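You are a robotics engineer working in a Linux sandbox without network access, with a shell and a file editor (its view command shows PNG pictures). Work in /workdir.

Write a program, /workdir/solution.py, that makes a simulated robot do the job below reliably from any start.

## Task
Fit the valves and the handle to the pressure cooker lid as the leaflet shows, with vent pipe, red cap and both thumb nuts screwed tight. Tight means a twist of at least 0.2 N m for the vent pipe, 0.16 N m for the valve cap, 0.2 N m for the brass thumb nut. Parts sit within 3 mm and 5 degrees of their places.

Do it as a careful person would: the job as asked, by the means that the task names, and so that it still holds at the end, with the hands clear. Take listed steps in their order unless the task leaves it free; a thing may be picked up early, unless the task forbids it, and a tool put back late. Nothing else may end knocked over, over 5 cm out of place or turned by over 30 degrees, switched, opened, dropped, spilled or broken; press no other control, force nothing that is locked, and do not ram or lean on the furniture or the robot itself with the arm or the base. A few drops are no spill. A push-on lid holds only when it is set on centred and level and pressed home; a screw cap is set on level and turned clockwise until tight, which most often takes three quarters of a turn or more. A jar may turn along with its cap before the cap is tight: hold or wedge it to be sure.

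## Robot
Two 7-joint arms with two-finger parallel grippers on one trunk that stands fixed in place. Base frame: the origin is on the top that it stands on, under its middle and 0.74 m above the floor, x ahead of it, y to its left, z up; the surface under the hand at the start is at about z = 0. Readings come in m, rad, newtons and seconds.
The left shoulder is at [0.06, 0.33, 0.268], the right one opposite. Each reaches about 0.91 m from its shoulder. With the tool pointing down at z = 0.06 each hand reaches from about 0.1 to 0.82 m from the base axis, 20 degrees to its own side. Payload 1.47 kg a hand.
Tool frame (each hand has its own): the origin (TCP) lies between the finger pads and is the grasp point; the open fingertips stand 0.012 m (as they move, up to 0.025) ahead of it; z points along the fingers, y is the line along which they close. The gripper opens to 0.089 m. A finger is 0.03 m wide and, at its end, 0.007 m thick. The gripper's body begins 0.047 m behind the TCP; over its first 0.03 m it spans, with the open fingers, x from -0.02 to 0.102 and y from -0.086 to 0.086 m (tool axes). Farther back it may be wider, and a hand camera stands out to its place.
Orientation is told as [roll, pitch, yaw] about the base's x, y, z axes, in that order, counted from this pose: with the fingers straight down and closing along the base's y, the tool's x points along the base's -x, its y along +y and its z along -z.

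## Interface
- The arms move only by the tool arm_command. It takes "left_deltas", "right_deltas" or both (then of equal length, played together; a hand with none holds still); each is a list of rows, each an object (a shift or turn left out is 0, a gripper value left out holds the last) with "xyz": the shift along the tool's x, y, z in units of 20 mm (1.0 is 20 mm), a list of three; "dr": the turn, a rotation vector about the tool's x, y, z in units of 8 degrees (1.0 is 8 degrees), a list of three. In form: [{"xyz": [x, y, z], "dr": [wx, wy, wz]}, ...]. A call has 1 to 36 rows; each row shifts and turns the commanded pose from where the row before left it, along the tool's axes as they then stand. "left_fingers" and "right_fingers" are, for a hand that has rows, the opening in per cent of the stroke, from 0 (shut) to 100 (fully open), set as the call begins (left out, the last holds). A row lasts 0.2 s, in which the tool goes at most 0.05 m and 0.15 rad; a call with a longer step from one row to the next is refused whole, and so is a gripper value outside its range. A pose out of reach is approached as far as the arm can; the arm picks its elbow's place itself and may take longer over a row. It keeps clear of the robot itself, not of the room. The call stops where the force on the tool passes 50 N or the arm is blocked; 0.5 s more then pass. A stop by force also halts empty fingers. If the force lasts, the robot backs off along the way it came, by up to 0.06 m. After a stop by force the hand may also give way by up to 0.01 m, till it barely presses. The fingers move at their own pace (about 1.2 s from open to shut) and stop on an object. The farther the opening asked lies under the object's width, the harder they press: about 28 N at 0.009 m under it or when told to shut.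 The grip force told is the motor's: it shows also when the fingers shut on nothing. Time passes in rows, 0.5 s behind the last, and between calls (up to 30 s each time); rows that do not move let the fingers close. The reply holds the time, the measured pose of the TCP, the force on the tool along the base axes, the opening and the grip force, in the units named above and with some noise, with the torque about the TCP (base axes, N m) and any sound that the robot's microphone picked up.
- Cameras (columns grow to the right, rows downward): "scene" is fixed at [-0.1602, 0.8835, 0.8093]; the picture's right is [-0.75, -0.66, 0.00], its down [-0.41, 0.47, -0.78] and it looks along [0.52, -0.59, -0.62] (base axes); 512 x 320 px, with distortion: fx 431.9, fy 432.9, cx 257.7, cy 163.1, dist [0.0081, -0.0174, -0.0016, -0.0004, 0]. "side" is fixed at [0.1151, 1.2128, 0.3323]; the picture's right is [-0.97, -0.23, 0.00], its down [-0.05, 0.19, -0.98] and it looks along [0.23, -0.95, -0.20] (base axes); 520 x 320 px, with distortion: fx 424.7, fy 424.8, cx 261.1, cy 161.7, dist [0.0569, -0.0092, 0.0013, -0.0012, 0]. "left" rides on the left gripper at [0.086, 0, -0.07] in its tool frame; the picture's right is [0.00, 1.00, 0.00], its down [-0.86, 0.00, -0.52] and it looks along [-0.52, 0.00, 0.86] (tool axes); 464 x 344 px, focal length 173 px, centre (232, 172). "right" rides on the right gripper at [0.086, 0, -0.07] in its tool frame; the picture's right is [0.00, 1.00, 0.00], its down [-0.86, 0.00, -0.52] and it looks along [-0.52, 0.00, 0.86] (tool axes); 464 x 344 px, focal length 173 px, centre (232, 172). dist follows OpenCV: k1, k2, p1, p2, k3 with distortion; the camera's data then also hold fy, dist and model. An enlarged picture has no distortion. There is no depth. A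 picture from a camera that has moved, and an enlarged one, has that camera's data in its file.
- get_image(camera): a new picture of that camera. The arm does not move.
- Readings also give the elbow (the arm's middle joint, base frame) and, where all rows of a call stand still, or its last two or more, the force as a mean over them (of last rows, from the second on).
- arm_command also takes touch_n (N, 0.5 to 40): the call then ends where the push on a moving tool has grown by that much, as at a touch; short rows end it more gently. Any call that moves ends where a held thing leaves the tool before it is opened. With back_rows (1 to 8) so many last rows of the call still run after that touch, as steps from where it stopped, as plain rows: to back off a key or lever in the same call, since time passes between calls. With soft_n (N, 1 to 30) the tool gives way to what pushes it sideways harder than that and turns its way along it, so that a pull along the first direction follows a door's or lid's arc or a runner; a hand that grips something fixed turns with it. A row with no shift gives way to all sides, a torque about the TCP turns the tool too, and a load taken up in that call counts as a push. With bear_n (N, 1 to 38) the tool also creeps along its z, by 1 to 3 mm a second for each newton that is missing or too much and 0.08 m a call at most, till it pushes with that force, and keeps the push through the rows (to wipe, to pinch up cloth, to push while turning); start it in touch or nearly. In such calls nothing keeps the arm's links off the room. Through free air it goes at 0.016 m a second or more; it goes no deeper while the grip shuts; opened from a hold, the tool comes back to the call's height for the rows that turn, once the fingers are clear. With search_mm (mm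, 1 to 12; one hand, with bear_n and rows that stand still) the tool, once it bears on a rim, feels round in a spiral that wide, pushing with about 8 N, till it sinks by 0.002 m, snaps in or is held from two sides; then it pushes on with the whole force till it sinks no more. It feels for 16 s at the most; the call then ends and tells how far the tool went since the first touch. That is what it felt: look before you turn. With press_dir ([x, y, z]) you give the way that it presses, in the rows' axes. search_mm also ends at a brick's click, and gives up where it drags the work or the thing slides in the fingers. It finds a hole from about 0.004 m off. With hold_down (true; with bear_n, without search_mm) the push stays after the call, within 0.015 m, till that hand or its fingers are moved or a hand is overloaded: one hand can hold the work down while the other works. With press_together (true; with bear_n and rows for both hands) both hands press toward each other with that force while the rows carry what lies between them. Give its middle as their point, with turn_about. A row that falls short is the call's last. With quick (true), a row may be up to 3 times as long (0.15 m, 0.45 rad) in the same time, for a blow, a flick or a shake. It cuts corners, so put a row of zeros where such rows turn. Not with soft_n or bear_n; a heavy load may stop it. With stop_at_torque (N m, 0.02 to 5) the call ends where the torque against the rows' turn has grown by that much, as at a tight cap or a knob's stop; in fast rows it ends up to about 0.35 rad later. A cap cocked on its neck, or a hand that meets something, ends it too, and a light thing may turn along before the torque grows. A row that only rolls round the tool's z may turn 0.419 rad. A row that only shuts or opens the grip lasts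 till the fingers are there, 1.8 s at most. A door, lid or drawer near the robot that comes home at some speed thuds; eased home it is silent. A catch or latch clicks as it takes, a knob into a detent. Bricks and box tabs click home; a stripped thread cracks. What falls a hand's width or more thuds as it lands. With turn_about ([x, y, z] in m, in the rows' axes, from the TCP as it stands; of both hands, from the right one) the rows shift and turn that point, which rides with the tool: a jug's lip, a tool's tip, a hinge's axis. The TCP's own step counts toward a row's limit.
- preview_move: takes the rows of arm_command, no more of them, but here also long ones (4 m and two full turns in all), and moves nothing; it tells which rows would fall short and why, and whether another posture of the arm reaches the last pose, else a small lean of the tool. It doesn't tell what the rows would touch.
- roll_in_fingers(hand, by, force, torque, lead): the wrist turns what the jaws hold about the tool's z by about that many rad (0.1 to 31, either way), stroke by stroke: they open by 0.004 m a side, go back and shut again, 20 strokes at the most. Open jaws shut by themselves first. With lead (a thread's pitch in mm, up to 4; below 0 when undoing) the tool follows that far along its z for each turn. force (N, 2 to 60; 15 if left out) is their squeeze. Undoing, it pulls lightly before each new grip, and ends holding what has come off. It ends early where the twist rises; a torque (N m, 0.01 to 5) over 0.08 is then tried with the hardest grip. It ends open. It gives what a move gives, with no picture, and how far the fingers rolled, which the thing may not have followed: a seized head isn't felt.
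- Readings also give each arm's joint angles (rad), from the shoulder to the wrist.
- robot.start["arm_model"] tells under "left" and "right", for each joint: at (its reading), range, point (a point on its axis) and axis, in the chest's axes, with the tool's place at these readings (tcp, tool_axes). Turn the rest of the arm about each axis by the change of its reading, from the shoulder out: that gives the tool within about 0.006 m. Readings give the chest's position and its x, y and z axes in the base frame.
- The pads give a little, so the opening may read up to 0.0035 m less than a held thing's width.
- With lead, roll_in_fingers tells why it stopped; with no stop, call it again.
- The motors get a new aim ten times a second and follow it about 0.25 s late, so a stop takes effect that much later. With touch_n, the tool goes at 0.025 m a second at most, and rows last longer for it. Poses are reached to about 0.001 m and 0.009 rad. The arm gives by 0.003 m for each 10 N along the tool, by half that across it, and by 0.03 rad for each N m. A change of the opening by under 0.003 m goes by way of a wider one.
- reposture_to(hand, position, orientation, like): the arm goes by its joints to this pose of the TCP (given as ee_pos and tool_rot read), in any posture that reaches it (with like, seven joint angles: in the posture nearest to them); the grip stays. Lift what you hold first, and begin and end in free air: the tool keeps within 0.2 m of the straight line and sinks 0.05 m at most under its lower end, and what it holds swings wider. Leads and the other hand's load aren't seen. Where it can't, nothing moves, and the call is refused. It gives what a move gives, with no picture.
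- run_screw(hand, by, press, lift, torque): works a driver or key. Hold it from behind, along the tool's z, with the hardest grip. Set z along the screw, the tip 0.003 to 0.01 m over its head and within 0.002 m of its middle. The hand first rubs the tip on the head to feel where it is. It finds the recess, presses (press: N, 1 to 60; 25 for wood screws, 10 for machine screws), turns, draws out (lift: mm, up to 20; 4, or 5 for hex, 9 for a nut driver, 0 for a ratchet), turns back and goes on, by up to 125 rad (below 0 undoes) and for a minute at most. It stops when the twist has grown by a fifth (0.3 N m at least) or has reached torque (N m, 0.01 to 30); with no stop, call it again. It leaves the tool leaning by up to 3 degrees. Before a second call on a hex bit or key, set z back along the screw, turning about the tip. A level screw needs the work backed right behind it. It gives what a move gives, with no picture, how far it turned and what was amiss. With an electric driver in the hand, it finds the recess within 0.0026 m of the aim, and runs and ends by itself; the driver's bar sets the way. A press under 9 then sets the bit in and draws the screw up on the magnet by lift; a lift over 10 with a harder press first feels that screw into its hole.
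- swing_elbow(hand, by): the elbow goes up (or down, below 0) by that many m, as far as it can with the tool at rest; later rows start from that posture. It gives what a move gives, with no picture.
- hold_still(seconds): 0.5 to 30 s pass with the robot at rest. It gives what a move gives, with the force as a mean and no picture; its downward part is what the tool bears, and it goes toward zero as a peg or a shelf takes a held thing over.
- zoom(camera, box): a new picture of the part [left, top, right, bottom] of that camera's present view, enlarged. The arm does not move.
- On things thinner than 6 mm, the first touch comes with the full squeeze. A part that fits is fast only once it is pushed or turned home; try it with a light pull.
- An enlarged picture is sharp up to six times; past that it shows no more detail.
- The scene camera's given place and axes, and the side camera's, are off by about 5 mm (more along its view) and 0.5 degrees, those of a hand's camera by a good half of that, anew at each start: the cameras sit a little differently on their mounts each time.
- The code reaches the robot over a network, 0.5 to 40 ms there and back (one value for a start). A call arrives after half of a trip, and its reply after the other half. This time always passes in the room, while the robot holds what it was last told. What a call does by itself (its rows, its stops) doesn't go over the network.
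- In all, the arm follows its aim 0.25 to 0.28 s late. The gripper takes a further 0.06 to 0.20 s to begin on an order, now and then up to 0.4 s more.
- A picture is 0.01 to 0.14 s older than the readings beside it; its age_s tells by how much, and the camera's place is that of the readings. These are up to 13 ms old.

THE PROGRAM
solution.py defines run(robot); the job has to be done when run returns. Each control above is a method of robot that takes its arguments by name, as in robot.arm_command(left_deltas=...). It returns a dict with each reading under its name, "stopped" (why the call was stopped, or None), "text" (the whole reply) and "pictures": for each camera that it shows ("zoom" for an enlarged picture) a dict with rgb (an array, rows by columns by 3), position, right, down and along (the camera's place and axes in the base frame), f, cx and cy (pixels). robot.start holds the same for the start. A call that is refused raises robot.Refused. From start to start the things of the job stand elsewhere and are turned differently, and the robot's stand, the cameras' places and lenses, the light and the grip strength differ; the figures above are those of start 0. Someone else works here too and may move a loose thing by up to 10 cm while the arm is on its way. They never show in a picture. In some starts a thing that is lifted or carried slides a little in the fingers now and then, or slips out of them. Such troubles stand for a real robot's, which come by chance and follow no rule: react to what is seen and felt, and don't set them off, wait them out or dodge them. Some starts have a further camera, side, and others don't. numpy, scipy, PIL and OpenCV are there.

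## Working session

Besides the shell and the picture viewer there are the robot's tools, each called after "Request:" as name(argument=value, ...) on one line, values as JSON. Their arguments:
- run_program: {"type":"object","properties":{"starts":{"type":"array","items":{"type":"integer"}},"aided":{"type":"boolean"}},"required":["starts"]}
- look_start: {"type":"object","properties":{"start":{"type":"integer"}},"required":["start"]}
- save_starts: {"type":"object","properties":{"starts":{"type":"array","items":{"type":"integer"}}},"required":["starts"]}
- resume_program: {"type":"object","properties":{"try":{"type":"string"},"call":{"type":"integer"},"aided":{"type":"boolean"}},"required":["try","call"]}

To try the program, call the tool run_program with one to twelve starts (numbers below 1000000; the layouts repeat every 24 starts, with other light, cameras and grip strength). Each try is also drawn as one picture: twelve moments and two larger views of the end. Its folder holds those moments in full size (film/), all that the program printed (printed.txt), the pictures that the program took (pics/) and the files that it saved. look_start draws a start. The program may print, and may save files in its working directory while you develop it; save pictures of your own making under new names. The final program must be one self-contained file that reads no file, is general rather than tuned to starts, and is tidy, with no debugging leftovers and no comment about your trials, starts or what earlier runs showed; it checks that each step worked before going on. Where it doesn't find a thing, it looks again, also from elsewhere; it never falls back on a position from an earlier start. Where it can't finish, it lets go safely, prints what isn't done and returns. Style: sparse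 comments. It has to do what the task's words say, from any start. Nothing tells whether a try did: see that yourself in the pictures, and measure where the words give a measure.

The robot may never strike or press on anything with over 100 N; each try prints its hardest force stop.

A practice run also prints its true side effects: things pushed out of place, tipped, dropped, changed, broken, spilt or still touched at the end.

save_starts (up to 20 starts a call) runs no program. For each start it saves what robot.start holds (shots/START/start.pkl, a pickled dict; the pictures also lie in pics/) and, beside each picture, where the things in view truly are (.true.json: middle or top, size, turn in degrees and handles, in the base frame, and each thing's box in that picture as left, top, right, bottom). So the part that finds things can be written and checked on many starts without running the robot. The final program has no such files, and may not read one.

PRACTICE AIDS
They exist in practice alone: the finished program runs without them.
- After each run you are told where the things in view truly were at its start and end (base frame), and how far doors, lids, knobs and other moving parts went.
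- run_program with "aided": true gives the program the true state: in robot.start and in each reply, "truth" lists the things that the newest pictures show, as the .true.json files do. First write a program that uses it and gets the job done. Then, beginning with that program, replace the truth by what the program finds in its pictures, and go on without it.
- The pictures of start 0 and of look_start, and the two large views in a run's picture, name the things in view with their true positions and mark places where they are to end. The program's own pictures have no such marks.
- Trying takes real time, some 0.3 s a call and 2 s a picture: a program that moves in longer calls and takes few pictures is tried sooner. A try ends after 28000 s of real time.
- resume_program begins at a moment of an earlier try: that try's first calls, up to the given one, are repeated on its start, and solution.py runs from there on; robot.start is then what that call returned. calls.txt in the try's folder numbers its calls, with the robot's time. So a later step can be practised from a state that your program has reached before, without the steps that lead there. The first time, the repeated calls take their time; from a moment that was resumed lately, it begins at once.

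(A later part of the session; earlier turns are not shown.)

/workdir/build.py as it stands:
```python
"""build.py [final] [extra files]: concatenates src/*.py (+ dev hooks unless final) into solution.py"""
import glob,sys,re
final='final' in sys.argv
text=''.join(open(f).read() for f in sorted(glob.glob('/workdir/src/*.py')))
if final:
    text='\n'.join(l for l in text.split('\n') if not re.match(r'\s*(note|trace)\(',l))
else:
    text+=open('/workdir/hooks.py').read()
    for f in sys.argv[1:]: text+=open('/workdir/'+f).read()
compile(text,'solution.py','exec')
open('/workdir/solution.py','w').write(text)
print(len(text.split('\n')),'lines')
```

```bash
cd /workdir && cat src/k_wrench.py src/l_job.py; cat hooks.py
```

```text
# ---------------------------------------------------------------- screwing

class Wrench:
    """A hand that turns the part that it grips on its thread, stroke by stroke."""

    def __init__(self, arm, step, height):
        self.arm, self.step, self.span = arm, step, GRIPS[step.kind].span
        self.height = height  # of the part, reckoned from the turns
        self.base = arm.pose.p[2] - height
        arm.give_up_load()
        self.ends = arm.roll_range()

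    def level(self, height):
        """The height for the TCP when the part is at that height."""
        return self.base + np.clip(height, self.step.rise - 1.5 * MM, self.step.sits + 0.5 * MM)

    def stroke(self, angle, width, torque, pace=0.41, new_grip=False):
        """Turns by that angle or as far as the wrist can; tells whether the torque was met."""
        arm, way, lead = self.arm, int(np.sign(angle)), self.step.pitch / (2 * np.pi)
        begin, end = self.ends[::way]
        if new_grip or way * (end - arm.spin) < 1:
            arm.roll(begin - arm.spin, self.span + 0.005, 0.12, 0.6 * (arm.pose.p[2] - self.level(self.height)))
        angle = way * min(abs(angle), abs(end - arm.spin))
        sink = self.level(self.height) - self.level(self.height - lead * angle)
        rolled, met = arm.roll(angle, width, torque, sink, pace)
        self.height -= lead * rolled
        if abs(arm.width - self.span) > 0.003:
            raise Failed(f"the fingers have lost the {self.step.name}")
        return met

    def tighten(self):
        """Tells whether the part came tight before its thread should have run out."""
        for _ in range(80):
            spent = self.height < self.step.rise - 3 * MM
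            if spent or self.stroke(2 * np.pi, self.span - 0.004, 0.12):
                tight = any(self.stroke(1, 0, more * TIGHT, pace=0.03, new_grip=True) for more in (1.4, 1.1))
                if tight or spent:
                    return tight
        return False

    def undo(self):
        for _ in range(40):
            if self.height > self.step.sits + 2 * MM or self.stroke(-2 * np.pi, 0, 2.5 * TIGHT):
                return


# ---------------------------------------------------------------- the job

class Job:
    def __init__(self, robot):
        self.room, readings = Room(), dict(robot.start)
        self.arms = [Arm(robot, side, self.room, readings) for side in ("left", "right")]
        self.arms[0].other, self.arms[1].other = self.arms[::-1]
        self.scout = Scout(self.room, self.arms)
        self.tightened = set()

    def hold_course(self, arm, thing, options):
        def hidden(tool):
            return self.room.gap_to_things(beads(thing.middle, tool(HAND_CAMERA.p) + 0.02 * UP, 0, 12)[2:], [thing]) < 0.004

        width = span(held(thing, options[0][1][1]))
        options = [(cost + 2 * hidden(poses[1]), poses) for cost, poses in options]
        for penalty, spare in (0, 0.016), (1.5, 0.008):
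            course = arm.best(options, width + spare, [thing], width - 0.006)
            if course:
                return course._replace(cost=course.cost + penalty)
        return None

    def site_course(self, arm, step, load):
        yaws = (0, np.pi) if step.kind == "handle" else YAWS
        options = placings(load, self.room.site(step, step.rise + 0.004), yaws, step.meets - step.rise + 0.027)
        return arm.best(options, span(load) + 0.008, step.marks)

    def direct(self, thing, step):
        """The cheapest hold in which the same arm can bring a part to its place."""
        rated, options = [], stance(thing.pose) == 0 and axial_holds(thing)
        for arm in self.arms:
            course = options and arm.calibrated and self.hold_course(arm, thing, options)
            onward = course and self.site_course(arm, step, held(thing, course.poses[1]))
            if onward:
                rated.append((course.cost + onward.cost + 2 * arm.whim(), course))
        return min(rated, key=lambda r: r[0])[1] if rated else None

    def indirect(self, thing, righting):
        """Each arm's best few holds in which to turn a part up, or else to move it."""
        groups, best = other_holds(thing, self.room.level(thing.middle), righting), []
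        for arm in self.arms:
            best += by_cost(self.hold_course(arm, thing, options) for options in groups)[:3]
        return by_cost(best)

    def promising(self, thing, pose, step):
        """Whether a part could be fitted, or turned further up, if it had that pose."""
        true, thing.pose = thing.pose, pose
        found = self.indirect(thing, True) if stance(pose) else self.direct(thing, step)
        thing.pose = true
        return bool(found)

    def plan(self, thing, step):
        """A way to take a part; and, unless it can go straight to its place, where to put it down first."""
        course = self.direct(thing, step)
        if course:
            return course, None
        usual = Thing(thing.kind, Pose(UP * (GRIPS[thing.kind].tips[0] + fingertip(0.025)), TOOL_DOWN))
        fitters = [arm.chain.shoulder for arm in self.arms if arm.calibrated and self.site_course(arm, step, usual)]
        if not fitters:
            raise Failed(f"the place for the {step.name} is out of reach")
        spots = self.room.free_spots((thing.middle + self.room.site(step).p) / 2, thing.shape.reach, fitters, [thing])
        for righting in (True, False) if stance(thing.pose) else (False,):
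            courses = self.indirect(thing, righting)
            for spot, course in product(spots, courses):
                load = held(thing, course.poses[1])
                rest = resting(load).shifted(spot)
                for yaws in YAWS[::2, None] if stance(rest) == 1 or thing.kind == "handle" else [YAWS]:
                    placing = course.arm.best(placings(load, rest, yaws), course.width, [thing])
                    if placing and placing.cost < 1.5:
                        if self.promising(thing, Pose(rest.p, placing.poses[1].R @ load.pose.R), step):
                            return course, (spot, yaws)
        self.room.forget(thing)
        raise Failed(f"no way to take hold of the {thing.kind}")

    def grasp(self, course, thing):
        arm, shape, width = course.arm, thing.shape, course.width
        arm.fingers(min(width, arm.width))
        arm.travel(course)
        arm.fingers(width)
        tips = placed(course.poses[1], finger_balls(round(width, 3)))[:, 2].min()
        rise = max(0, thing.pose(shape.corners)[:, 2].max() - tips) + 0.004
        if arm.move(course.poses[1].shifted(UP * (rise + 0.006)), touch_n=5):
            raise Failed(f"the hand met something above the {thing.kind}")
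        view = arm.look(thing.middle, shape.reach + 0.012)
        seen, support = locate(view, shape, thing.pose, 0.006)
        trace("take " + thing.kind, view, (shape, seen), support=support, d=(seen(shape.middle) - thing.middle) * 1000, p=seen(shape.middle) * 1000)
        if support < 0.4:
            self.room.forget(thing)
            raise Failed(f"the {thing.kind} is not where it was")
        thing.pose, goal = seen, seen @ thing.pose.inverse() @ course.poses[1]
        arm.move(goal.shifted(UP * rise))
        arm.settle(goal.shifted(UP * rise), within=0.8 * MM)
        if arm.move(goal, step=0.004, touch_n=4) and arm.pose.p[2] > goal.p[2] + 1.5 * MM:
            raise Failed(f"the fingers met something beside the {thing.kind}")
        arm.settle(goal, within=0.7 * MM, tries=2)
        load = held(thing, goal)
        if self.room.gap_to_things(placed(goal.shifted(-1.5 * MM * UP), finger_balls(round(span(load), 3))), [thing]) < 0.5 * MM:
            arm.move(goal.shifted(-0.004 * UP), step=0.001, touch_n=2)
        arm.fingers(0)
        if abs(arm.width - span(load)) > 0.003:
            arm.fingers(width)
            raise Failed(f"the fingers did not close on the {thing.kind}")
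        load.pose.p += arm.pose.inverse()(goal.p) * [1, 0, 1]
        arm.load, arm.gripped = load, arm.width

    def take(self, course, thing):
        arm = course.arm
        self.grasp(course, thing)
        self.room.forget(thing)
        arm.load.pose, _ = measure_load(arm, look_at_load(arm), [2 * MM, 2 * MM, 0, 0, 0, 0], np.eye(3))
        if self.room.from_lid(thing.middle) < LID.radius and not arm.lift_off():
            arm.let_go()
            raise Failed(f"the {thing.kind} is fast on the lid")
        arm.lift()

    def put_down(self, arm, place=None):
        """Puts what is held on the table, at a planned spot and yaws or else wherever there is room."""
        load, room = arm.load, self.room
        places = [(spot, YAWS) for spot in room.free_spots(arm.pose.p, load.shape.reach, [arm.chain.shoulder])]
        for spot, yaws in [place] * bool(place) + places:
            course = arm.best(placings(load, resting(load).shifted(spot), yaws), span(load) + 0.016)
            if course:
                break
        else:
            raise Failed(f"no room to put the {load.kind} down")
        arm.travel(course)
        follow_load(arm, look_at_load(arm))
        [(_, (_, goal))] = placings(load, resting(load).shifted(spot), [arm.yaw])
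        arm.move(goal.shifted(0.012 * UP), touch_n=4)
        arm.move(goal.shifted(-0.005 * UP), step=0.001, touch_n=2)
        if arm.pose.p[2] > goal.p[2] + 0.03:
            room.keep_off.append(spot)
            raise Failed(f"something is in the way where the {load.kind} was to be put down")
        thing = arm.give_up_load()
        thing.pose.p[2] = -thing.shape.lowest(thing.pose.R)
        room.loose.append(thing)
        arm.let_go()

    def fetch(self, step):
        """Gets a step's part into a hand that can fit it, by way of the table if it must be turned or handed over."""
        for _ in range(5):
            thing = self.scout.find(step.kind)
            course = self.direct(thing, step)
            self.scout.examine(thing, [course.arm] if course else self.arms, yaw_of(course.poses[1]) if course else 0)
            course, place = self.plan(thing, step)
            trace("plan", side=course.arm.side, cost=course.cost, place=place[0] if place else "direct")
            self.take(course, thing)
            if not place:
                return course.arm
            self.put_down(course.arm, place)
        raise Failed(f"the {step.kind} can't be brought into a good hold")

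    def aim(self, arm, step):
        """Goes above the load's place and looks at both; returns the tool's pose with the load home."""
        load, scout, room = arm.load, self.scout, self.room
        if len(step.marks) > 1:
            scout.align_lid(*[scout.visit(arm, name) for name in step.marks])
        course = self.site_course(arm, step, load)
        if not course:
            raise Failed(f"the place for the {step.name} is out of reach")
        arm.travel(course)
        if len(step.marks) > 1:
            views = look_at_load(arm)
        else:
            views = [arm.look((arm.pose(load.middle) + room.site(step, step.meets).p) / 2, 0.038)]
            scout.align_lid(scout.sight(arm, step.marks[0], views[0]))
        if not follow_load(arm, views):
            raise Failed(f"the {step.kind} has slid in the fingers")
        site, now = room.site(step), arm.pose @ load.pose
        R = aligning(now.axis, UP) @ now.R
        if step.kind == "handle":
            R = site.R @ about_z(np.pi * (site.R[:, 0] @ now.R[:, 0] < 0))
        return Pose(site.p, R) @ load.pose.inverse()

    def set_on(self, arm, step):
        """Brings the load onto its fitting, far enough for it to stay there."""
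        load = arm.load

        def height():
            trace("height", part=(self.room.site(step, 0).inverse() @ arm.pose @ load.pose).p * 1000)
            return arm.pose(load.pose.p)[2] - LID.height

        for _ in range(4):
            goal = self.aim(arm, step)
            above = goal.shifted(UP * (step.meets - step.rise + 0.0025))
            arm.move(above)
            arm.settle(above, load.pose(HANDLE_HOLES) if step.kind == "handle" else load.pose.p)
            trace("above", part=(self.room.site(step, 0).inverse() @ arm.pose @ load.pose).p * 1000)
            for push in 3, 5, 7:
                if height() > step.sits + 1.5 * MM:
                    arm.move(goal.shifted(-0.002 * UP), step=0.002, touch_n=push)
            if height() > step.enters:
                arm.command([{}, {}], bear_n=10, search_mm=4)
            views = look_at_load(arm)
            load.pose, _ = measure_load(arm, views, [0, 0.5 * MM, 3 * MM, 0, 0.02, 0], views[0].tool.R)
            if height() < step.enters:
                return self.scout.align_lid(([*step.spot, 0], arm.pose(load.pose.p)))
            arm.move(goal.shifted(UP * (step.meets - step.rise + 0.03)))
        raise Failed(f"the {step.kind} does not go onto its fitting")

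    def screw(self, arm, step, height):
        """Screws the gripped part down from that height until it is tight; takes it off if it jams or doesn't take."""
        load, wrench = arm.load, Wrench(arm, step, height)
        tight = wrench.tighten()
        trace("screwed", tight=tight, start=height * 1000, end=wrench.height * 1000)
        if tight and wrench.height < step.rise + 2 * MM:
            return self.tightened.add(step.name)
        wrench.undo()
        if arm.lift_off():
            arm.load = load
        raise Failed(f"the {step.name} does not screw home")

    def look_over(self, step, arms):
        """How a part sits on its fitting, if it was last seen there. If all is well, it counts as fitted."""
        room = self.room
        last = room.last_seen.get(step.kind) if step.kind in self.scout.missing() else None
        if last is None or np.linalg.norm((last - room.site(step).p)[:2]) > 0.06:
            return None
        seen = self.scout.inspect(step, arms)
        if seen and (is_on(step, seen) and step.name in self.tightened if step.pitch else is_home(step, seen)):
            self.scout.align_lid(([*step.spot, 0], room.site(step, 0)(seen.p)))
            room.on_lid[step.name] = SHAPES[step.kind], room.lid.inverse() @ room.site(step)
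        return seen

    def fit(self, step):
        """Fits a part, from wherever an earlier attempt has left it."""
        room = self.room
        seen = self.look_over(step, [arm for arm in self.arms if arm.calibrated])
        if step.name in room.on_lid:
            return
        self.tightened.discard(step.name)
        if seen and step.pitch and is_on(step, seen):
            thing = Thing(step.kind, room.site(step, 0).shifted(room.lid.R @ seen.p))
            course = self.direct(thing, step)
            if not course:
                raise Failed(f"the {step.name} is out of reach")
            arm, height = course.arm, seen.p[2]
            self.grasp(course, thing)
        else:
            if seen:
                room.loose.append(Thing(step.kind, room.site(step, 0) @ seen))
            arm, height = self.fetch(step), step.sits
            self.set_on(arm, step)
        if step.pitch:
            self.screw(arm, step, height)
        arm.let_go()
        self.look_over(step, [arm])
        if step.name not in room.on_lid:
            raise Failed(f"the {step.name} is not home")

    def withdraw(self):
        """Brings both hands clear of what is on the table, and empties them."""
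        for arm in self.arms:
            if not arm.load and arm.readings[arm.side + "_finger_force"] > 5:
                arm.fingers(arm.width + 0.007)
            if self.room.gap_to_things(arm.tips(arm.pose, arm.width)) < 0.025:
                arm.lift()
        for arm in self.arms:
            if arm.load:
                self.put_down(arm)

    def persist(self, action, *arguments, tries=10):
        """Repeats an action until it works, from a fresh look after each setback."""
        failure = None
        for attempt in range(tries):
            for arm in self.arms:
                arm.setbacks, arm.refused = attempt, arm.refused if attempt else []
            try:
                if failure:
                    self.withdraw()
                    self.scout.find_lid()
                return action(*arguments)
            except Failed as setback:
                failure = setback
                trace("SETBACK", why=str(setback))
        raise failure

    def prepare(self):
        for arm in self.arms:
            self.scout.calibrate(arm)
        self.scout.search(set(SHAPES), self.room.lid.p, 0.48, 7)
        for arm in self.arms:
            self.scout.calibrate(arm)

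    def stand_clear(self):
        self.withdraw()
        for arm in self.arms:
            arm.make_way(np.array([[*self.room.lid.p, 0.17]]))


def run(robot):
    job = Job(robot)
    try:
        job.scout.get_bearings(robot.start["pictures"])
        job.persist(job.scout.find_lid, tries=3)
        job.persist(job.prepare)
        for step in STEPS:
            trace("=====", step=step.name)
            job.persist(job.fit, step)
    except Failed as failure:
        left = ", ".join(step.name for step in STEPS if step.name not in job.room.on_lid)
        print(f"Not done: {left} ({failure}).")
    try:
        if job.room.lid:
            job.stand_clear()
    except Failed as failure:
        print(f"The hands are not clear: {failure}.")


# ---- dev hooks
import pickle, time, traceback
DEV = {"n": 0, "shots": 0, "t0": time.time(), "log": open("log.txt", "w"), "truth": None, "calls": open("calls.pkl", "wb")}
np.set_printoptions(suppress=True, precision=2, linewidth=170)


def log(*text):
    print(*text, file=DEV["log"], flush=True)


def note(arm, control, arguments, reply):
    DEV["n"] += 1
    r, s = arm.readings, arm.side
    pickle.dump((DEV["n"], s, control, {k: v for k, v in arguments.items()}, {k: v for k, v in r.items() if k not in ("pictures", "truth", "text", "arm_model")}), DEV["calls"])
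    DEV["calls"].flush()
    if reply.get("truth"):
        DEV["truth"] = reply["truth"]
        now = {t["name"][-8:] + str(sum(u["name"] == t["name"] for u in reply["truth"][:i]) or ""): (np.round(np.array(t["centre"]) * 1000).astype(int).tolist(), t["tilt"]) for i, t in enumerate(reply["truth"])}
        old = DEV.setdefault("old", {})
        changed = {k: v for k, v in now.items() if old.get(k) != v}
        old.update(now)
        if changed:
            log(f"      truth {changed}")
    if control in ("zoom", "get_image"):
        return
    extra = {k: v for k, v in arguments.items() if not k.endswith("deltas") and k not in ("hand", "position", "orientation", "like", "seconds")}
    rest = [l for l in reply["text"].split("\n") if not l.startswith(("left_", "right_", "t:", "chest", "right joints", "left joints"))]
    if control != "hold_still" or rest:
        log(f"   [{DEV['n']}] t={r['t']:.0f} {s[0]} {control[:9]} {extra} p={arm.pose.p*1000} w={arm.width*1000:.1f} F={r[s+'_contact_force']} M={r[s+'_moment']}", *rest)


def trace(tag, view=None, *items, **values):
    values = {k: (bool(v) if isinstance(v, np.bool_) else v) for k, v in values.items()}
    text = " ".join(f"{k}={np.round(v, 2) if not isinstance(v, (str, bool, np.bool_)) else v}" for k, v in values.items())
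    log(f" [{DEV['n']}] {tag} {text}" + (f" real={time.time()-DEV['t0']:.0f}" if tag == "=====" else ""))
    if view is not None:
        im = view.rgb.copy()
        im[view.blind > 0] //= 2
        for shape, pose in items:
            for u in view.outline(shape, pose)[1]:
                if np.abs(u).max() < 3000:
                    cv2.circle(im, tuple((u * 16).round().astype(int)), 10, (0, 255, 255), -1, cv2.LINE_AA, 4)
        cv2.putText(im, f"{DEV['n']} {tag}", (4, 16), 0, 0.55, (255, 255, 0), 1)
        cv2.imwrite(f"fit_{DEV['n']:04d}_{DEV['shots']:03d}.jpg", im[..., ::-1])
        DEV["shots"] += 1


def refused(arm, control, arguments, refusal):
    q = np.array(arguments.get("like", arm.q))
    pose = arm.chain.forward(q)[0]
    log(f" [{DEV['n']}] REFUSED {arm.side} {refusal} from={arm.pose.p*1000} q={arm.q} to={pose.p*1000} q={q} w={arm.width*1000:.0f} other={arm.other.q}",
        f"gaps={(arm.transit_gaps(q, arm.other.balls())*1000).round()}")


plain_run = run


def run(robot):
    try:
        plain_run(robot)
    except Exception:
        log(traceback.format_exc())
        print(traceback.format_exc()[-400:])
    log("real", time.time() - DEV["t0"])
```

```bash
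cd /workdir && python3 build.py probe_right.py && python3 chk.py | tail -20; cat lg.sh
```

```text
2266 lines
undefined set()
unused set()
attrs? {'enters', 'time', 'sits', 'flush', 'pitch', '_replace', 'Refused', 'fun', 'meets', 'format_exc'}
long [434, 902, 1187, 1559, 1864, 1948, 2163, 2174, 2178, 2186, 2187, 2189, 2194, 2211, 2239, 2248]
#!/bin/bash
# lg.sh RUN START LO HI [extra grep -v pattern]
awk -v lo=$3 -v hi=$4 '{ if (match($0,/\[[0-9]+\]/) && RSTART<6) n=substr($0,RSTART+1,RLENGTH-2)+0; if (n>=lo && n<=hi) print }' runs/$(printf %03d $1)_start$2/log.txt | grep -v -E "reposture.*\]$|cal support|identify|wide side${5:+|$5}" | sed -E 's/arm_comma //; s/ M=\[[^]]*\]//; s/stopped in row ([0-9]+) \([a-z]+ hand\): /STOP\1 /; s/the force on the tool changed by as much as was asked.*/touch/; s/([0-9]\.[0-9])[0-9]{3,}/\1/g; s/ +/ /g' | cut -c1-${W:-170}
```

Request:
run_program(starts=[48,50,52,57,60,64,65,68], aided=true)

```text
start 48: the program crashed; ended at 683 s after 440 calls; force stops 0; side effects: none; picture: runs/029_start48/film.png
truly, at the start (base frame, m): cooker lid middle [0.383, 0.199, 0.03], turned 93.0 degrees; fibre washer middle [0.226, -0.053, 0.018], turned -96.0 degrees; pressure weight middle [0.482, -0.144, 0.019], turned 157.0 degrees; valve plunger middle [0.462, -0.021, 0.011], turned -110.0 degrees; lid handle middle [0.477, 0.586, 0.025], turned -54.0 degrees; vent pipe middle [0.424, -0.111, 0.02], turned 164.0 degrees; valve cap middle [0.185, 0.291, 0.016], turned 116.0 degrees; brass thumb nut middle [0.247, 0.399, 0.008], turned -4.0 degrees; brass thumb nut middle [0.351, 0.535, 0.008], turned 14.0 degrees; leaflet middle [0.673, 0.184, 0.133], turned -93.0 degrees; valve parts board middle [0.193, -0.095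, 0.01], turned -96.0 degrees
truly, at the end (base frame, m): cooker lid middle [0.383, 0.199, 0.03], turned 93.0 degrees; fibre washer middle [0.226, -0.053, 0.018], turned -96.0 degrees; pressure weight middle [0.482, -0.144, 0.019], turned 157.0 degrees; valve plunger middle [0.48, 0.421, 0.011], turned 119.0 degrees; lid handle middle [0.477, 0.586, 0.025], turned -54.0 degrees; vent pipe middle [0.361, -0.04, 0.02], turned -48.0 degrees; valve cap middle [0.185, 0.291, 0.016], turned 116.0 degrees; brass thumb nut middle [0.247, 0.399, 0.008], turned -4.0 degrees; brass thumb nut middle [0.351, 0.535, 0.008], turned 14.0 degrees; leaflet middle [0.673, 0.184, 0.133], turned -93.0 degrees; valve parts board middle [0.193, -0.095, 0.01], turned -96.0 degrees
Traceback (most recent call last):
  File "solution.py", line 2261, in run
    job.persist(topple, tries=2)
    ~~~~~~~~~~~^^^^^^^^^^^^^^^^^
  File "solution.py", line 2123, in persist
    return action(*arguments)
  File "solution.py", line 2241, in topple
    job.take(course, thing)
    ~~~~~~~~^^^^^^^^^^^^^^^
  File "solution.py", line 1958, in take
    arm = course.arm
          ^^^^^^^^^^
AttributeError: 'NoneType' object has no attribute 'arm'

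start 50: the program ran to its end; ended at 890 s after 530 calls; force stops 0; side effects: none; picture: runs/029_start50/film.png
truly, at the start (base frame, m): cooker lid middle [0.388, -0.136, 0.03], turned 131.0 degrees; fibre washer middle [0.536, -0.401, 0.018], turned -47.0 degrees; pressure weight middle [0.684, -0.399, 0.019], turned -72.0 degrees; valve plunger middle [0.637, -0.506, 0.011], turned -51.0 degrees; lid handle middle [0.164, 0.057, 0.025], turned 122.0 degrees; vent pipe middle [0.604, -0.312, 0.02], turned -118.0 degrees; valve cap middle [0.348, -0.401, 0.016], turned -19.0 degrees; brass thumb nut middle [0.142, -0.067, 0.008], turned 15.0 degrees; brass thumb nut middle [0.196, -0.229, 0.008], turned 2.0 degrees; leaflet middle [0.586, 0.099, 0.133], turned -45.0 degrees; valve parts board middle [0.547, -0.453, 0.01], turned -47.0 degrees
truly, at the end (base frame, m): cooker lid middle [0.388, -0.136, 0.03], turned 131.0 degrees; fibre washer middle [0.536, -0.401, 0.018], turned -47.0 degrees; pressure weight middle [0.684, -0.399, 0.019], turned -72.0 degrees; valve plunger middle [0.281, 0.08, 0.011], turned 118.0 degrees; lid handle middle [0.164, 0.057, 0.025], turned 122.0 degrees; vent pipe middle [0.256, 0.14, 0.02], turned 49.0 degrees; valve cap middle [0.348, -0.401, 0.016], turned -19.0 degrees; brass thumb nut middle [0.361, 0.315, 0.012], turned 149.0 degrees; brass thumb nut middle [0.16, -0.141, 0.008], turned -19.0 degrees

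start 52: the program ran to its end; ended at 879 s after 571 calls; force stops 0; side effects: none; picture: runs/029_start52/film.png
truly, at the start (base frame, m): cooker lid middle [0.37, -0.241, 0.03], turned 136.0 degrees; fibre washer middle [0.458, -0.447, 0.018], turned -45.0 degrees; pressure weight middle [0.584, -0.392, 0.019], turned -82.0 degrees; valve plunger middle [0.603, -0.5, 0.011], turned -99.0 degrees; lid handle middle [0.152, 0.086, 0.025], turned -91.0 degrees; vent pipe middle [0.3, -0.542, 0.02], turned 105.0 degrees; valve cap middle [0.568, -0.314, 0.016], turned 129.0 degrees; brass thumb nut middle [0.314, -0.02, 0.008], turned 17.0 degrees; brass thumb nut middle [0.058, -0.118, 0.008], turned -160.0 degrees; leaflet middle [0.537, -0.008, 0.133], turned -46.0 degrees; valve parts board middle [0.47, -0.498, 0.01], turned -45.0 degrees
truly, at the end (base frame, m): cooker lid middle [0.37, -0.241, 0.03], turned 136.0 degrees; fibre washer middle [0.458, -0.447, 0.018], turned -45.0 degrees; pressure weight middle [0.584, -0.392, 0.019], turned -82.0 degrees; valve plunger middle [0.362, -0.62, 0.011], turned 119.0 degrees; lid handle middle [0.152, 0.086, 0.025], turned -91.0 degrees; vent pipe middle [0.302, -0.541, 0.02], turned 27.0 degrees; valve cap middle [0.568, -0.314, 0.016], turned 129.0 degrees; brass thumb nut middle [0.302, -0.041, 0.008], turned -96.0 degrees; brass thumb nut middle [0.214, -0.035, 0.008], turned 31.0 degrees; leaflet middle [0.537, -0.008, 0.133], turned -46.0 degrees

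start 57: the program ran to its end; ended at 1094 s after 554 calls; force stops 0; side effects: none; picture: runs/029_start57/film.png
truly, at the start (base frame, m): cooker lid middle [0.416, -0.148, 0.03], turned 131.0 degrees; fibre washer middle [0.551, -0.418, 0.018], turned -73.0 degrees; pressure weight middle [0.633, -0.211, 0.019], turned 58.0 degrees; valve plunger middle [0.688, -0.288, 0.011], turned 75.0 degrees; lid handle middle [0.174, 0.03, 0.025], turned -49.0 degrees; vent pipe middle [0.617, -0.284, 0.02], turned -123.0 degrees; valve cap middle [0.26, -0.338, 0.016], turned -121.0 degrees; brass thumb nut middle [0.32, 0.109, 0.008], turned 58.0 degrees; brass thumb nut middle [0.15, -0.071, 0.008], turned 165.0 degrees; valve parts board middle [0.537, -0.47, 0.01], turned -73.0 degrees; leaflet middle [0.632, 0.042, 0.133], turned -47.0 degrees
truly, at the end (base frame, m): cooker lid middle [0.416, -0.148, 0.03], turned 131.0 degrees; fibre washer middle [0.551, -0.418, 0.018], turned -73.0 degrees; pressure weight middle [0.633, -0.211, 0.019], turned 58.0 degrees; valve plunger middle [0.437, 0.042, 0.011], turned 42.0 degrees; lid handle middle [0.174, 0.03, 0.025], turned -49.0 degrees; vent pipe middle [0.619, -0.32, 0.02], turned -122.0 degrees; valve cap middle [0.26, -0.338, 0.016], turned -121.0 degrees; brass thumb nut middle [0.291, 0.088, 0.008], turned 147.0 degrees; brass thumb nut middle [0.18, -0.14, 0.008], turned 166.0 degrees; valve parts board middle [0.537, -0.47, 0.01], turned -73.0 degrees

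start 60: the program ran to its end; ended at 942 s after 610 calls; force stops 0; side effects: none; picture: runs/029_start60/film.png
truly, at the start (base frame, m): cooker lid middle [0.394, -0.17, 0.03], turned 133.0 degrees; fibre washer middle [0.626, -0.348, 0.018], turned -51.0 degrees; pressure weight middle [0.662, -0.218, 0.019], turned -95.0 degrees; valve plunger middle [0.399, -0.455, 0.011], turned -80.0 degrees; lid handle middle [0.092, 0.151, 0.025], turned 99.0 degrees; vent pipe middle [0.597, -0.253, 0.02], turned -177.0 degrees; valve cap middle [0.262, -0.307, 0.016], turned 67.0 degrees; brass thumb nut middle [0.294, 0.083, 0.008], turned -86.0 degrees; brass thumb nut middle [0.096, -0.139, 0.008], turned -166.0 degrees; leaflet middle [0.664, 0.003, 0.133], turned -49.0 degrees; valve parts board middle [0.633, -0.401, 0.01], turned -51.0 degrees
truly, at the end (base frame, m): cooker lid middle [0.394, -0.17, 0.03], turned 133.0 degrees; fibre washer middle [0.626, -0.348, 0.018], turned -51.0 degrees; pressure weight middle [0.662, -0.218, 0.019], turned -95.0 degrees; valve plunger middle [0.18, -0.1, 0.011], turned 120.0 degrees; lid handle middle [0.092, 0.151, 0.025], turned 99.0 degrees; vent pipe middle [0.542, -0.338, 0.01], turned 158.0 degrees; valve cap middle [0.262, -0.307, 0.016], turned 67.0 degrees; brass thumb nut middle [0.299, 0.079, 0.008], turned -86.0 degrees; brass thumb nut middle [0.236, -0.001, 0.012], turned 103.0 degrees; leaflet middle [0.664, 0.003, 0.133], turned -49.0 degrees

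start 64: the program crashed; ended at 860 s after 579 calls; force stops 0; side effects: none; picture: runs/029_start64/film.png
truly, at the start (base frame, m): cooker lid middle [0.384, -0.158, 0.03], turned 56.0 degrees; fibre washer middle [0.453, -0.439, 0.018], turned -23.0 degrees; pressure weight middle [0.596, -0.27, 0.019], turned 171.0 degrees; valve plunger middle [0.271, -0.332, 0.011], turned -97.0 degrees; lid handle middle [0.292, 0.058, 0.025], turned 47.0 degrees; vent pipe middle [0.612, -0.418, 0.02], turned -86.0 degrees; valve cap middle [0.666, -0.385, 0.016], turned -84.0 degrees; brass thumb nut middle [0.217, 0.08, 0.008], turned 114.0 degrees; brass thumb nut middle [0.113, 0.026, 0.008], turned -117.0 degrees; leaflet middle [0.609, 0.074, 0.133], turned -46.0 degrees; valve parts board middle [0.484, -0.482, 0.01], turned -23.0 degrees
truly, at the end (base frame, m): cooker lid middle [0.384, -0.158, 0.03], turned 56.0 degrees; fibre washer middle [0.453, -0.439, 0.018], turned -23.0 degrees; pressure weight middle [0.596, -0.27, 0.019], turned 171.0 degrees; valve plunger middle [0.16, -0.14, 0.011], turned 150.0 degrees; lid handle middle [0.292, 0.058, 0.025], turned 47.0 degrees; vent pipe middle [0.669, -0.445, 0.01], turned -133.0 degrees; valve cap middle [0.666, -0.385, 0.016], turned -84.0 degrees; brass thumb nut middle [0.217, 0.08, 0.008], turned 114.0 degrees; brass thumb nut middle [0.113, 0.026, 0.008], turned -117.0 degrees; valve parts board middle [0.484, -0.482, 0.01], turned -23.0 degrees
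Traceback (most recent call last):
  File "solution.py", line 2261, in run
    job.persist(topple, tries=2)
    ~~~~~~~~~~~^^^^^^^^^^^^^^^^^
  File "solution.py", line 2123, in persist
    return action(*arguments)
  File "solution.py", line 2241, in topple
    job.take(course, thing)
    ~~~~~~~~^^^^^^^^^^^^^^^
  File "solution.py", line 1958, in take
    arm = course.arm
          ^^^^^^^^^^
AttributeError: 'NoneType' object has no attribute 'arm'

start 65: the program ran to its end; ended at 920 s after 606 calls; force stops 0; side effects: none; picture: runs/029_start65/film.png
truly, at the start (base frame, m): cooker lid middle [0.321, -0.252, 0.03], turned 140.0 degrees; fibre washer middle [0.545, -0.384, 0.018], turned -52.0 degrees; pressure weight middle [0.458, -0.521, 0.019], turned 120.0 degrees; valve plunger middle [0.459, -0.346, 0.006], turned -140.0 degrees; lid handle middle [0.175, -0.009, 0.025], turned 37.0 degrees; vent pipe middle [0.535, -0.471, 0.028], turned -79.0 degrees; valve cap middle [0.482, -0.627, 0.016], turned 108.0 degrees; brass thumb nut middle [0.121, 0.032, 0.008], turned -107.0 degrees; brass thumb nut middle [0.06, -0.202, 0.008], turned -145.0 degrees; leaflet middle [0.53, -0.022, 0.133], turned -41.0 degrees; valve parts board middle [0.551, -0.437, 0.01], turned -52.0 degrees
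truly, at the end (base frame, m): cooker lid middle [0.321, -0.252, 0.03], turned 140.0 degrees; fibre washer middle [0.547, -0.384, 0.018], turned -51.0 degrees; pressure weight middle [0.458, -0.521, 0.019], turned 120.0 degrees; valve plunger middle [0.263, -0.044, 0.011], turned 104.0 degrees; lid handle middle [0.174, -0.008, 0.025], turned 37.0 degrees; vent pipe middle [0.382, -0.642, 0.02], turned 13.0 degrees; valve cap middle [0.483, -0.628, 0.016], turned 108.0 degrees; brass thumb nut middle [0.2, 0.142, 0.008], turned -106.0 degrees; brass thumb nut middle [0.322, 0.214, 0.012], turned 117.0 degrees; leaflet middle [0.53, -0.022, 0.133], turned -41.0 degrees

start 68: the program ran to its end; ended at 820 s after 530 calls; force stops 0; side effects: none; picture: runs/029_start68/film.png
truly, at the start (base frame, m): cooker lid middle [0.281, 0.178, 0.03], turned -3.0 degrees; fibre washer middle [0.322, -0.035, 0.018], turned -91.0 degrees; pressure weight middle [0.382, -0.152, 0.019], turned 0.0 degrees; valve plunger middle [0.415, -0.036, 0.011], turned 33.0 degrees; lid handle middle [0.332, 0.527, 0.025], turned -52.0 degrees; vent pipe middle [0.119, -0.021, 0.02], turned 161.0 degrees; valve cap middle [0.235, -0.225, 0.016], turned 49.0 degrees; brass thumb nut middle [0.482, 0.311, 0.008], turned 85.0 degrees; brass thumb nut middle [0.461, 0.499, 0.008], turned 126.0 degrees; valve parts board middle [0.294, -0.08, 0.01], turned -91.0 degrees; leaflet middle [0.649, 0.314, 0.133], turned -85.0 degrees
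truly, at the end (base frame, m): cooker lid middle [0.281, 0.178, 0.03], turned -3.0 degrees; fibre washer middle [0.322, -0.035, 0.018], turned -91.0 degrees; pressure weight middle [0.382, -0.152, 0.019], turned 0.0 degrees; valve plunger middle [0.48, 0.041, 0.011], turned -150.0 degrees; lid handle middle [0.332, 0.527, 0.025], turned -52.0 degrees; vent pipe middle [0.44, -0.061, 0.02], turned -4.0 degrees; valve cap middle [0.235, -0.225, 0.016], turned 49.0 degrees; brass thumb nut middle [0.46, 0.34, 0.008], turned 115.0 degrees; brass thumb nut middle [0.473, 0.625, 0.012], turned 166.0 degrees; leaflet middle [0.649, 0.314, 0.133], turned -85.0 degrees
```

```bash
cd /workdir; grep -E "=====|RIGHTED|SETBACK|GAVE|SLID|REFUSED|BLOCKED" runs/029_*/log.txt | sed 's/runs.029_start//; s/log.txt//; s/real=.*//' | cut -c1-150
```

```text
48/: [66] ===== step=topple plunger 
48/: [88] REFUSED left it found no way there; nothing moved from=[456.15 -23.93  98.21] q=[ 1.02  0.42 -0.01  2.02 -1.05  1.01  2.28] to=[424.26 -12.6
48/: [88] BLOCKED 
48/: [89] REFUSED left it found no way there; nothing moved from=[465.85 221.37 200.41] q=[ 0.31 -0.13 -0.05  2.27 -0.01  1.    1.6 ] to=[424.26 -12.6
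48/: [89] SETBACK why=refused: it found no way there; nothing moved
48/: [125] ===== step=right plunger 
48/: [172] RIGHTED kind=plunger
48/: [179] ===== step=topple plunger 
48/: [203] ===== step=right plunger 
48/: [251] RIGHTED kind=plunger
48/: [258] ===== step=topple plunger 
48/: [285] ===== step=right plunger 
48/: [334] RIGHTED kind=plunger
48/: [341] ===== step=topple vent pipe 
48/: [368] ===== step=right vent pipe 
48/: [422] RIGHTED kind=vent pipe
48/: [429] ===== step=topple nut 
50/: [66] ===== step=topple plunger 
50/: [94] ===== step=right plunger 
50/: [141] RIGHTED kind=plunger
50/: [148] ===== step=topple plunger 
50/: [170] ===== step=right plunger 
50/: [180] SETBACK why=the plunger is not where it was
50/: [233] RIGHTED kind=plunger
50/: [240] ===== step=topple plunger 
50/: [269] ===== step=right plunger 
50/: [329] RIGHTED kind=plunger
50/: [336] ===== step=topple vent pipe 
50/: [369] ===== step=right vent pipe 
50/: [428] RIGHTED kind=vent pipe
50/: [435] ===== step=topple nut 
50/: [435] BLOCKED 
50/: [436] SETBACK why=no clear way for the left arm
50/: [475] ===== step=right nut 
50/: [486] SETBACK why=no way to take hold of the nut
50/: [489] BLOCKED 
50/: [523] RIGHTED kind=nut
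52/: [60] ===== step=topple plunger 
52/: [88] ===== step=right plunger 
52/: [143] RIGHTED kind=plunger
52/: [150] ===== step=topple plunger 
52/: [174] ===== step=right plunger 
52/: [225] RIGHTED kind=plunger
52/: [232] ===== step=topple plunger 
52/: [256] ===== step=right plunger 
52/: [310] RIGHTED kind=plunger
52/: [317] ===== step=topple vent pipe 
52/: [344] SETBACK why=no toppling
52/: [377] SETBACK why=no toppling
52/: [377] GAVE UP why=no toppling
52/: [377] ===== step=topple nut 
52/: [395] REFUSED left it found no way there; nothing moved from=[  64.27 -114.96   95.64] q=[ 1.16  0.25  0.06  2.29  1.03  1.03 -2.41] to=[ 167.29 
52/: [395] BLOCKED 
52/: [402] ===== step=right nut 
52/: [431] SETBACK why=the nut has slipped
52/: [493] SETBACK why=the nut has slipped
52/: [529] RIGHTED kind=nut
52/: [534] SETBACK why=the nut has slipped
52/: [563] RIGHTED kind=nut
57/: [68] ===== step=topple plunger 
57/: [93] ===== step=right plunger 
57/: [142] RIGHTED kind=plunger
57/: [149] ===== step=topple plunger 
57/: [168] REFUSED right it found no way there; nothing moved from=[ 536.09 -327.58   97.85] q=[-0.32  0.31  0.01  2.19  1.04  1.03 -2.37] to=[ 385.26
57/: [168] BLOCKED 
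57/: [168] REFUSED right it found no way there; nothing moved from=[ 536.09 -327.58   97.85] q=[-0.32  0.31  0.01  2.19  1.04  1.03 -2.37] to=[ 385.26
57/: [168] SETBACK why=refused: it found no way there; nothing moved
57/: [211] ===== step=right plunger 
57/: [263] SETBACK why=the plunger is not where it was
57/: [278] SETBACK why=no way to take hold of the plunger
57/: [293] SETBACK why=no way to take hold of the plunger
57/: [319] SETBACK why=no way to take hold of the plunger
57/: [319] GAVE UP why=no way to take hold of the plunger
57/: [319] ===== step=topple plunger 
57/: [329] ===== step=right plunger 
57/: [335] SETBACK why=no way to take hold of the plunger
57/: [349] SETBACK why=no way to take hold of the plunger
57/: [367] SETBACK why=no way to take hold of the plunger
57/: [384] SETBACK why=no way to take hold of the plunger
57/: [384] GAVE UP why=no way to take hold of the plunger
57/: [384] ===== step=topple vent pipe 
57/: [405] REFUSED right it found no way there; nothing moved from=[ 613.85 -291.13   97.07] q=[-0.23  0.48  0.03  1.94  1.06  0.99 -2.24] to=[ 386.46
57/: [405] BLOCKED 
57/: [405] REFUSED right it found no way there; nothing moved from=[ 613.85 -291.13   97.07] q=[-0.23  0.48  0.03  1.94  1.06  0.99 -2.24] to=[ 386.46
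57/: [405] SETBACK why=refused: it found no way there; nothing moved
57/: [438] REFUSED right it found no way there; nothing moved from=[ 615.31 -324.54   96.85] q=[-0.16  0.33  0.01  2.18  1.5   0.64 -2.22] to=[ 612.29
57/: [438] BLOCKED 
57/: [438] REFUSED right it found no way there; nothing moved from=[ 615.31 -324.54   96.85] q=[-0.16  0.33  0.01  2.18  1.5   0.64 -2.22] to=[ 612.29
57/: [438] SETBACK why=refused: it found no way there; nothing moved
57/: [438] GAVE UP why=refused: it found no way there; nothing moved
57/: [445] ===== step=topple nut 
57/: [471] SETBACK why=no toppling
57/: [515] ===== step=right nut 
57/: [541] RIGHTED kind=nut
60/: [69] ===== step=topple plunger 
60/: [99] ===== step=right plunger 
60/: [124] SETBACK why=the plunger is not where it was
60/: [188] RIGHTED kind=plunger
60/: [195] ===== step=topple plunger 
60/: [217] REFUSED right it found no way there; nothing moved from=[355.09  43.98  98.24] q=[ 1.21  0.36  0.02  2.11 -0.96  1.12  2.4 ] to=[331.93 139
60/: [217] BLOCKED 
60/: [219] REFUSED right it found no way there; nothing moved from=[474.59  -3.92 315.84] q=[ 0.89 -0.14  0.01  2.19 -1.05  0.85  0.36] to=[331.93 139
60/: [219] SETBACK why=refused: it found no way there; nothing moved
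60/: [254] REFUSED right it found no way there; nothing moved from=[386.99  38.03  98.69] q=[ 0.47  0.55  0.08  1.8   0.69  1.35 -2.43] to=[358.79 133
60/: [254] BLOCKED 
60/: [254] REFUSED right it found no way there; nothing moved from=[386.99  38.03  98.69] q=[ 0.47  0.55  0.08  1.8   0.69  1.35 -2.43] to=[358.79 133
60/: [254] SETBACK why=refused: it found no way there; nothing moved
60/: [254] GAVE UP why=refused: it found no way there; nothing moved
60/: [255] REFUSED right it found no way there; nothing moved from=[387.09  38.73 170.59] q=[ 0.45  0.44  0.09  1.76  0.68  1.47 -2.33] to=[371.49  40
60/: [255] BLOCKED 
60/: [264] ===== step=topple plunger 
60/: [301] ===== step=right plunger 
60/: [330] REFUSED left it found no way there; nothing moved from=[350.06 154.46  99.02] q=[ 0.83  0.11  0.05  2.38 -0.59  1.2  -0.53] to=[340.15  28.
60/: [330] BLOCKED 
60/: [330] REFUSED left it found no way there; nothing moved from=[350.06 154.46  99.02] q=[ 0.83  0.11  0.05  2.38 -0.59  1.2  -0.53] to=[340.15  28.
60/: [330] SETBACK why=refused: it found no way there; nothing moved
60/: [330] REFUSED left it found no way there; nothing moved from=[350.06 154.46  99.02] q=[ 0.83  0.11  0.05  2.38 -0.59  1.2  -0.53] to=[463.69 204.
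60/: [330] BLOCKED 
60/: [330] REFUSED left it found no way there; nothing moved from=[350.06 154.46  99.02] q=[ 0.83  0.11  0.05  2.38 -0.59  1.2  -0.53] to=[463.69 204.
60/: [330] SETBACK why=refused: it found no way there; nothing moved
60/: [358] RIGHTED kind=plunger
60/: [365] ===== step=topple vent pipe 
60/: [388] SETBACK why=the vent pipe has slipped
60/: [533] SETBACK why=the vent pipe can't be found
60/: [533] GAVE UP why=the vent pipe can't be found
60/: [533] ===== step=topple nut 
60/: [559] REFUSED left it found no way there; nothing moved from=[ 102.1  -137.27   96.95] q=[ 1.1   0.34  0.05  2.15  0.96  1.09 -2.38] to=[254.72  
60/: [559] BLOCKED 
60/: [565] ===== step=right nut 
60/: [593] RIGHTED kind=nut
64/: [67] ===== step=topple plunger 
64/: [98] REFUSED left it found no way there; nothing moved from=[ 268.45 -325.47   98.05] q=[ 1.17  0.64  0.04  1.72 -1.89  0.14  1.99] to=[ 158.37 -
64/: [98] BLOCKED 
64/: [106] ===== step=right plunger 
64/: [130] REFUSED left it found no way there; nothing moved from=[ 160.67 -129.24   98.04] q=[1.09 0.08 0.22 2.48 1.6  0.37 1.03] to=[ 176.31 -124.13
64/: [130] BLOCKED 
64/: [161] RIGHTED kind=plunger
64/: [168] ===== step=topple plunger 
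64/: [193] ===== step=right plunger 
64/: [209] SETBACK why=the plunger is not where it was
64/: [243] SLID shift=1.01 tilt=7.86
64/: [269] REFUSED left it found no way there; nothing moved from=[ 147.96 -118.74   98.77] q=[1.41 0.07 0.05 2.43 2.4  0.07 0.67] to=[ 176.29 -124.14
64/: [269] BLOCKED 
64/: [299] RIGHTED kind=plunger
64/: [306] ===== step=topple plunger 
64/: [326] REFUSED left it found no way there; nothing moved from=[ 165.81 -130.92   97.97] q=[ 1.07  0.19  0.01  2.37  1.31  0.82 -2.34] to=[ 158.51 
64/: [326] BLOCKED 
64/: [333] ===== step=right plunger 
64/: [355] REFUSED left it found no way there; nothing moved from=[ 153.98 -126.66   97.23] q=[1.14 0.07 0.27 2.48 1.9  0.22 0.96] to=[ 176.06 -124.16
64/: [355] BLOCKED 
64/: [385] RIGHTED kind=plunger
64/: [392] ===== step=topple vent pipe 
64/: [418] SETBACK why=the vent pipe has slipped
64/: [565] SETBACK why=the vent pipe can't be found
64/: [565] GAVE UP why=the vent pipe can't be found
64/: [565] ===== step=topple nut 
65/: [68] ===== step=topple plunger 
65/: [75] ===== step=right plunger 
65/: [100] SLID shift=0.75 tilt=0.99
65/: [157] RIGHTED kind=plunger
65/: [164] ===== step=topple plunger 
65/: [186] REFUSED left it found no way there; nothing moved from=[254.25 -43.32  97.24] q=[ 1.44  0.3   0.02  2.18 -0.83  1.22  2.51] to=[250.56 118.
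65/: [186] BLOCKED 
65/: [191] ===== step=right plunger 
65/: [226] SLID shift=0.83 tilt=6.58
65/: [280] RIGHTED kind=plunger
65/: [283] SLID shift=0.17 tilt=1.92
65/: [287] ===== step=topple plunger 
65/: [308] REFUSED left it found no way there; nothing moved from=[257.79 -47.57  97.86] q=[ 1.44  0.32  0.    2.16 -0.81  1.22  2.48] to=[251.43 119.
65/: [308] BLOCKED 
65/: [313] ===== step=right plunger 
65/: [370] RIGHTED kind=plunger
65/: [373] SLID shift=0.12 tilt=1.86
65/: [377] ===== step=topple vent pipe 
65/: [402] ===== step=right vent pipe 
65/: [426] SETBACK why=the vent pipe has slipped
65/: [536] RIGHTED kind=vent pipe
65/: [543] ===== step=topple nut 
65/: [570] ===== step=right nut 
65/: [597] RIGHTED kind=nut
68/: [55] BLOCKED 
68/: [56] SETBACK why=the left arm can't make way
68/: [69] ===== step=topple plunger 
68/: [96] ===== step=right plunger 
68/: [148] RIGHTED kind=plunger
68/: [155] ===== step=topple plunger 
68/: [182] ===== step=right plunger 
68/: [213] SETBACK why=the plunger is not where it was
68/: [263] RIGHTED kind=plunger
68/: [270] ===== step=topple plunger 
68/: [301] ===== step=right plunger 
68/: [332] SLID shift=0.22 tilt=1.53
68/: [387] RIGHTED kind=plunger
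68/: [394] ===== step=topple vent pipe 
68/: [421] SETBACK why=no toppling
68/: [459] REFUSED left it found no way there; nothing moved from=[ 147.87 -139.61   96.98] q=[ 1.04  0.5   0.04  1.87  0.72  1.32 -2.45] to=[ 159.78 
68/: [459] BLOCKED 
68/: [462] REFUSED left it found no way there; nothing moved from=[ 268.97 -177.31  299.88] q=[ 0.93 -0.07  0.03  2.17  1.19  0.82 -0.49] to=[ 159.78 
68/: [462] SETBACK why=refused: it found no way there; nothing moved
68/: [462] GAVE UP why=refused: it found no way there; nothing moved
68/: [462] REFUSED left it found no way there; nothing moved from=[ 268.97 -177.31  299.88] q=[ 0.93 -0.07  0.03  2.17  1.19  0.82 -0.49] to=[433.07 -
68/: [462] BLOCKED 
68/: [472] ===== step=topple nut 
68/: [497] ===== step=right nut 
68/: [520] RIGHTED kind=nut
```

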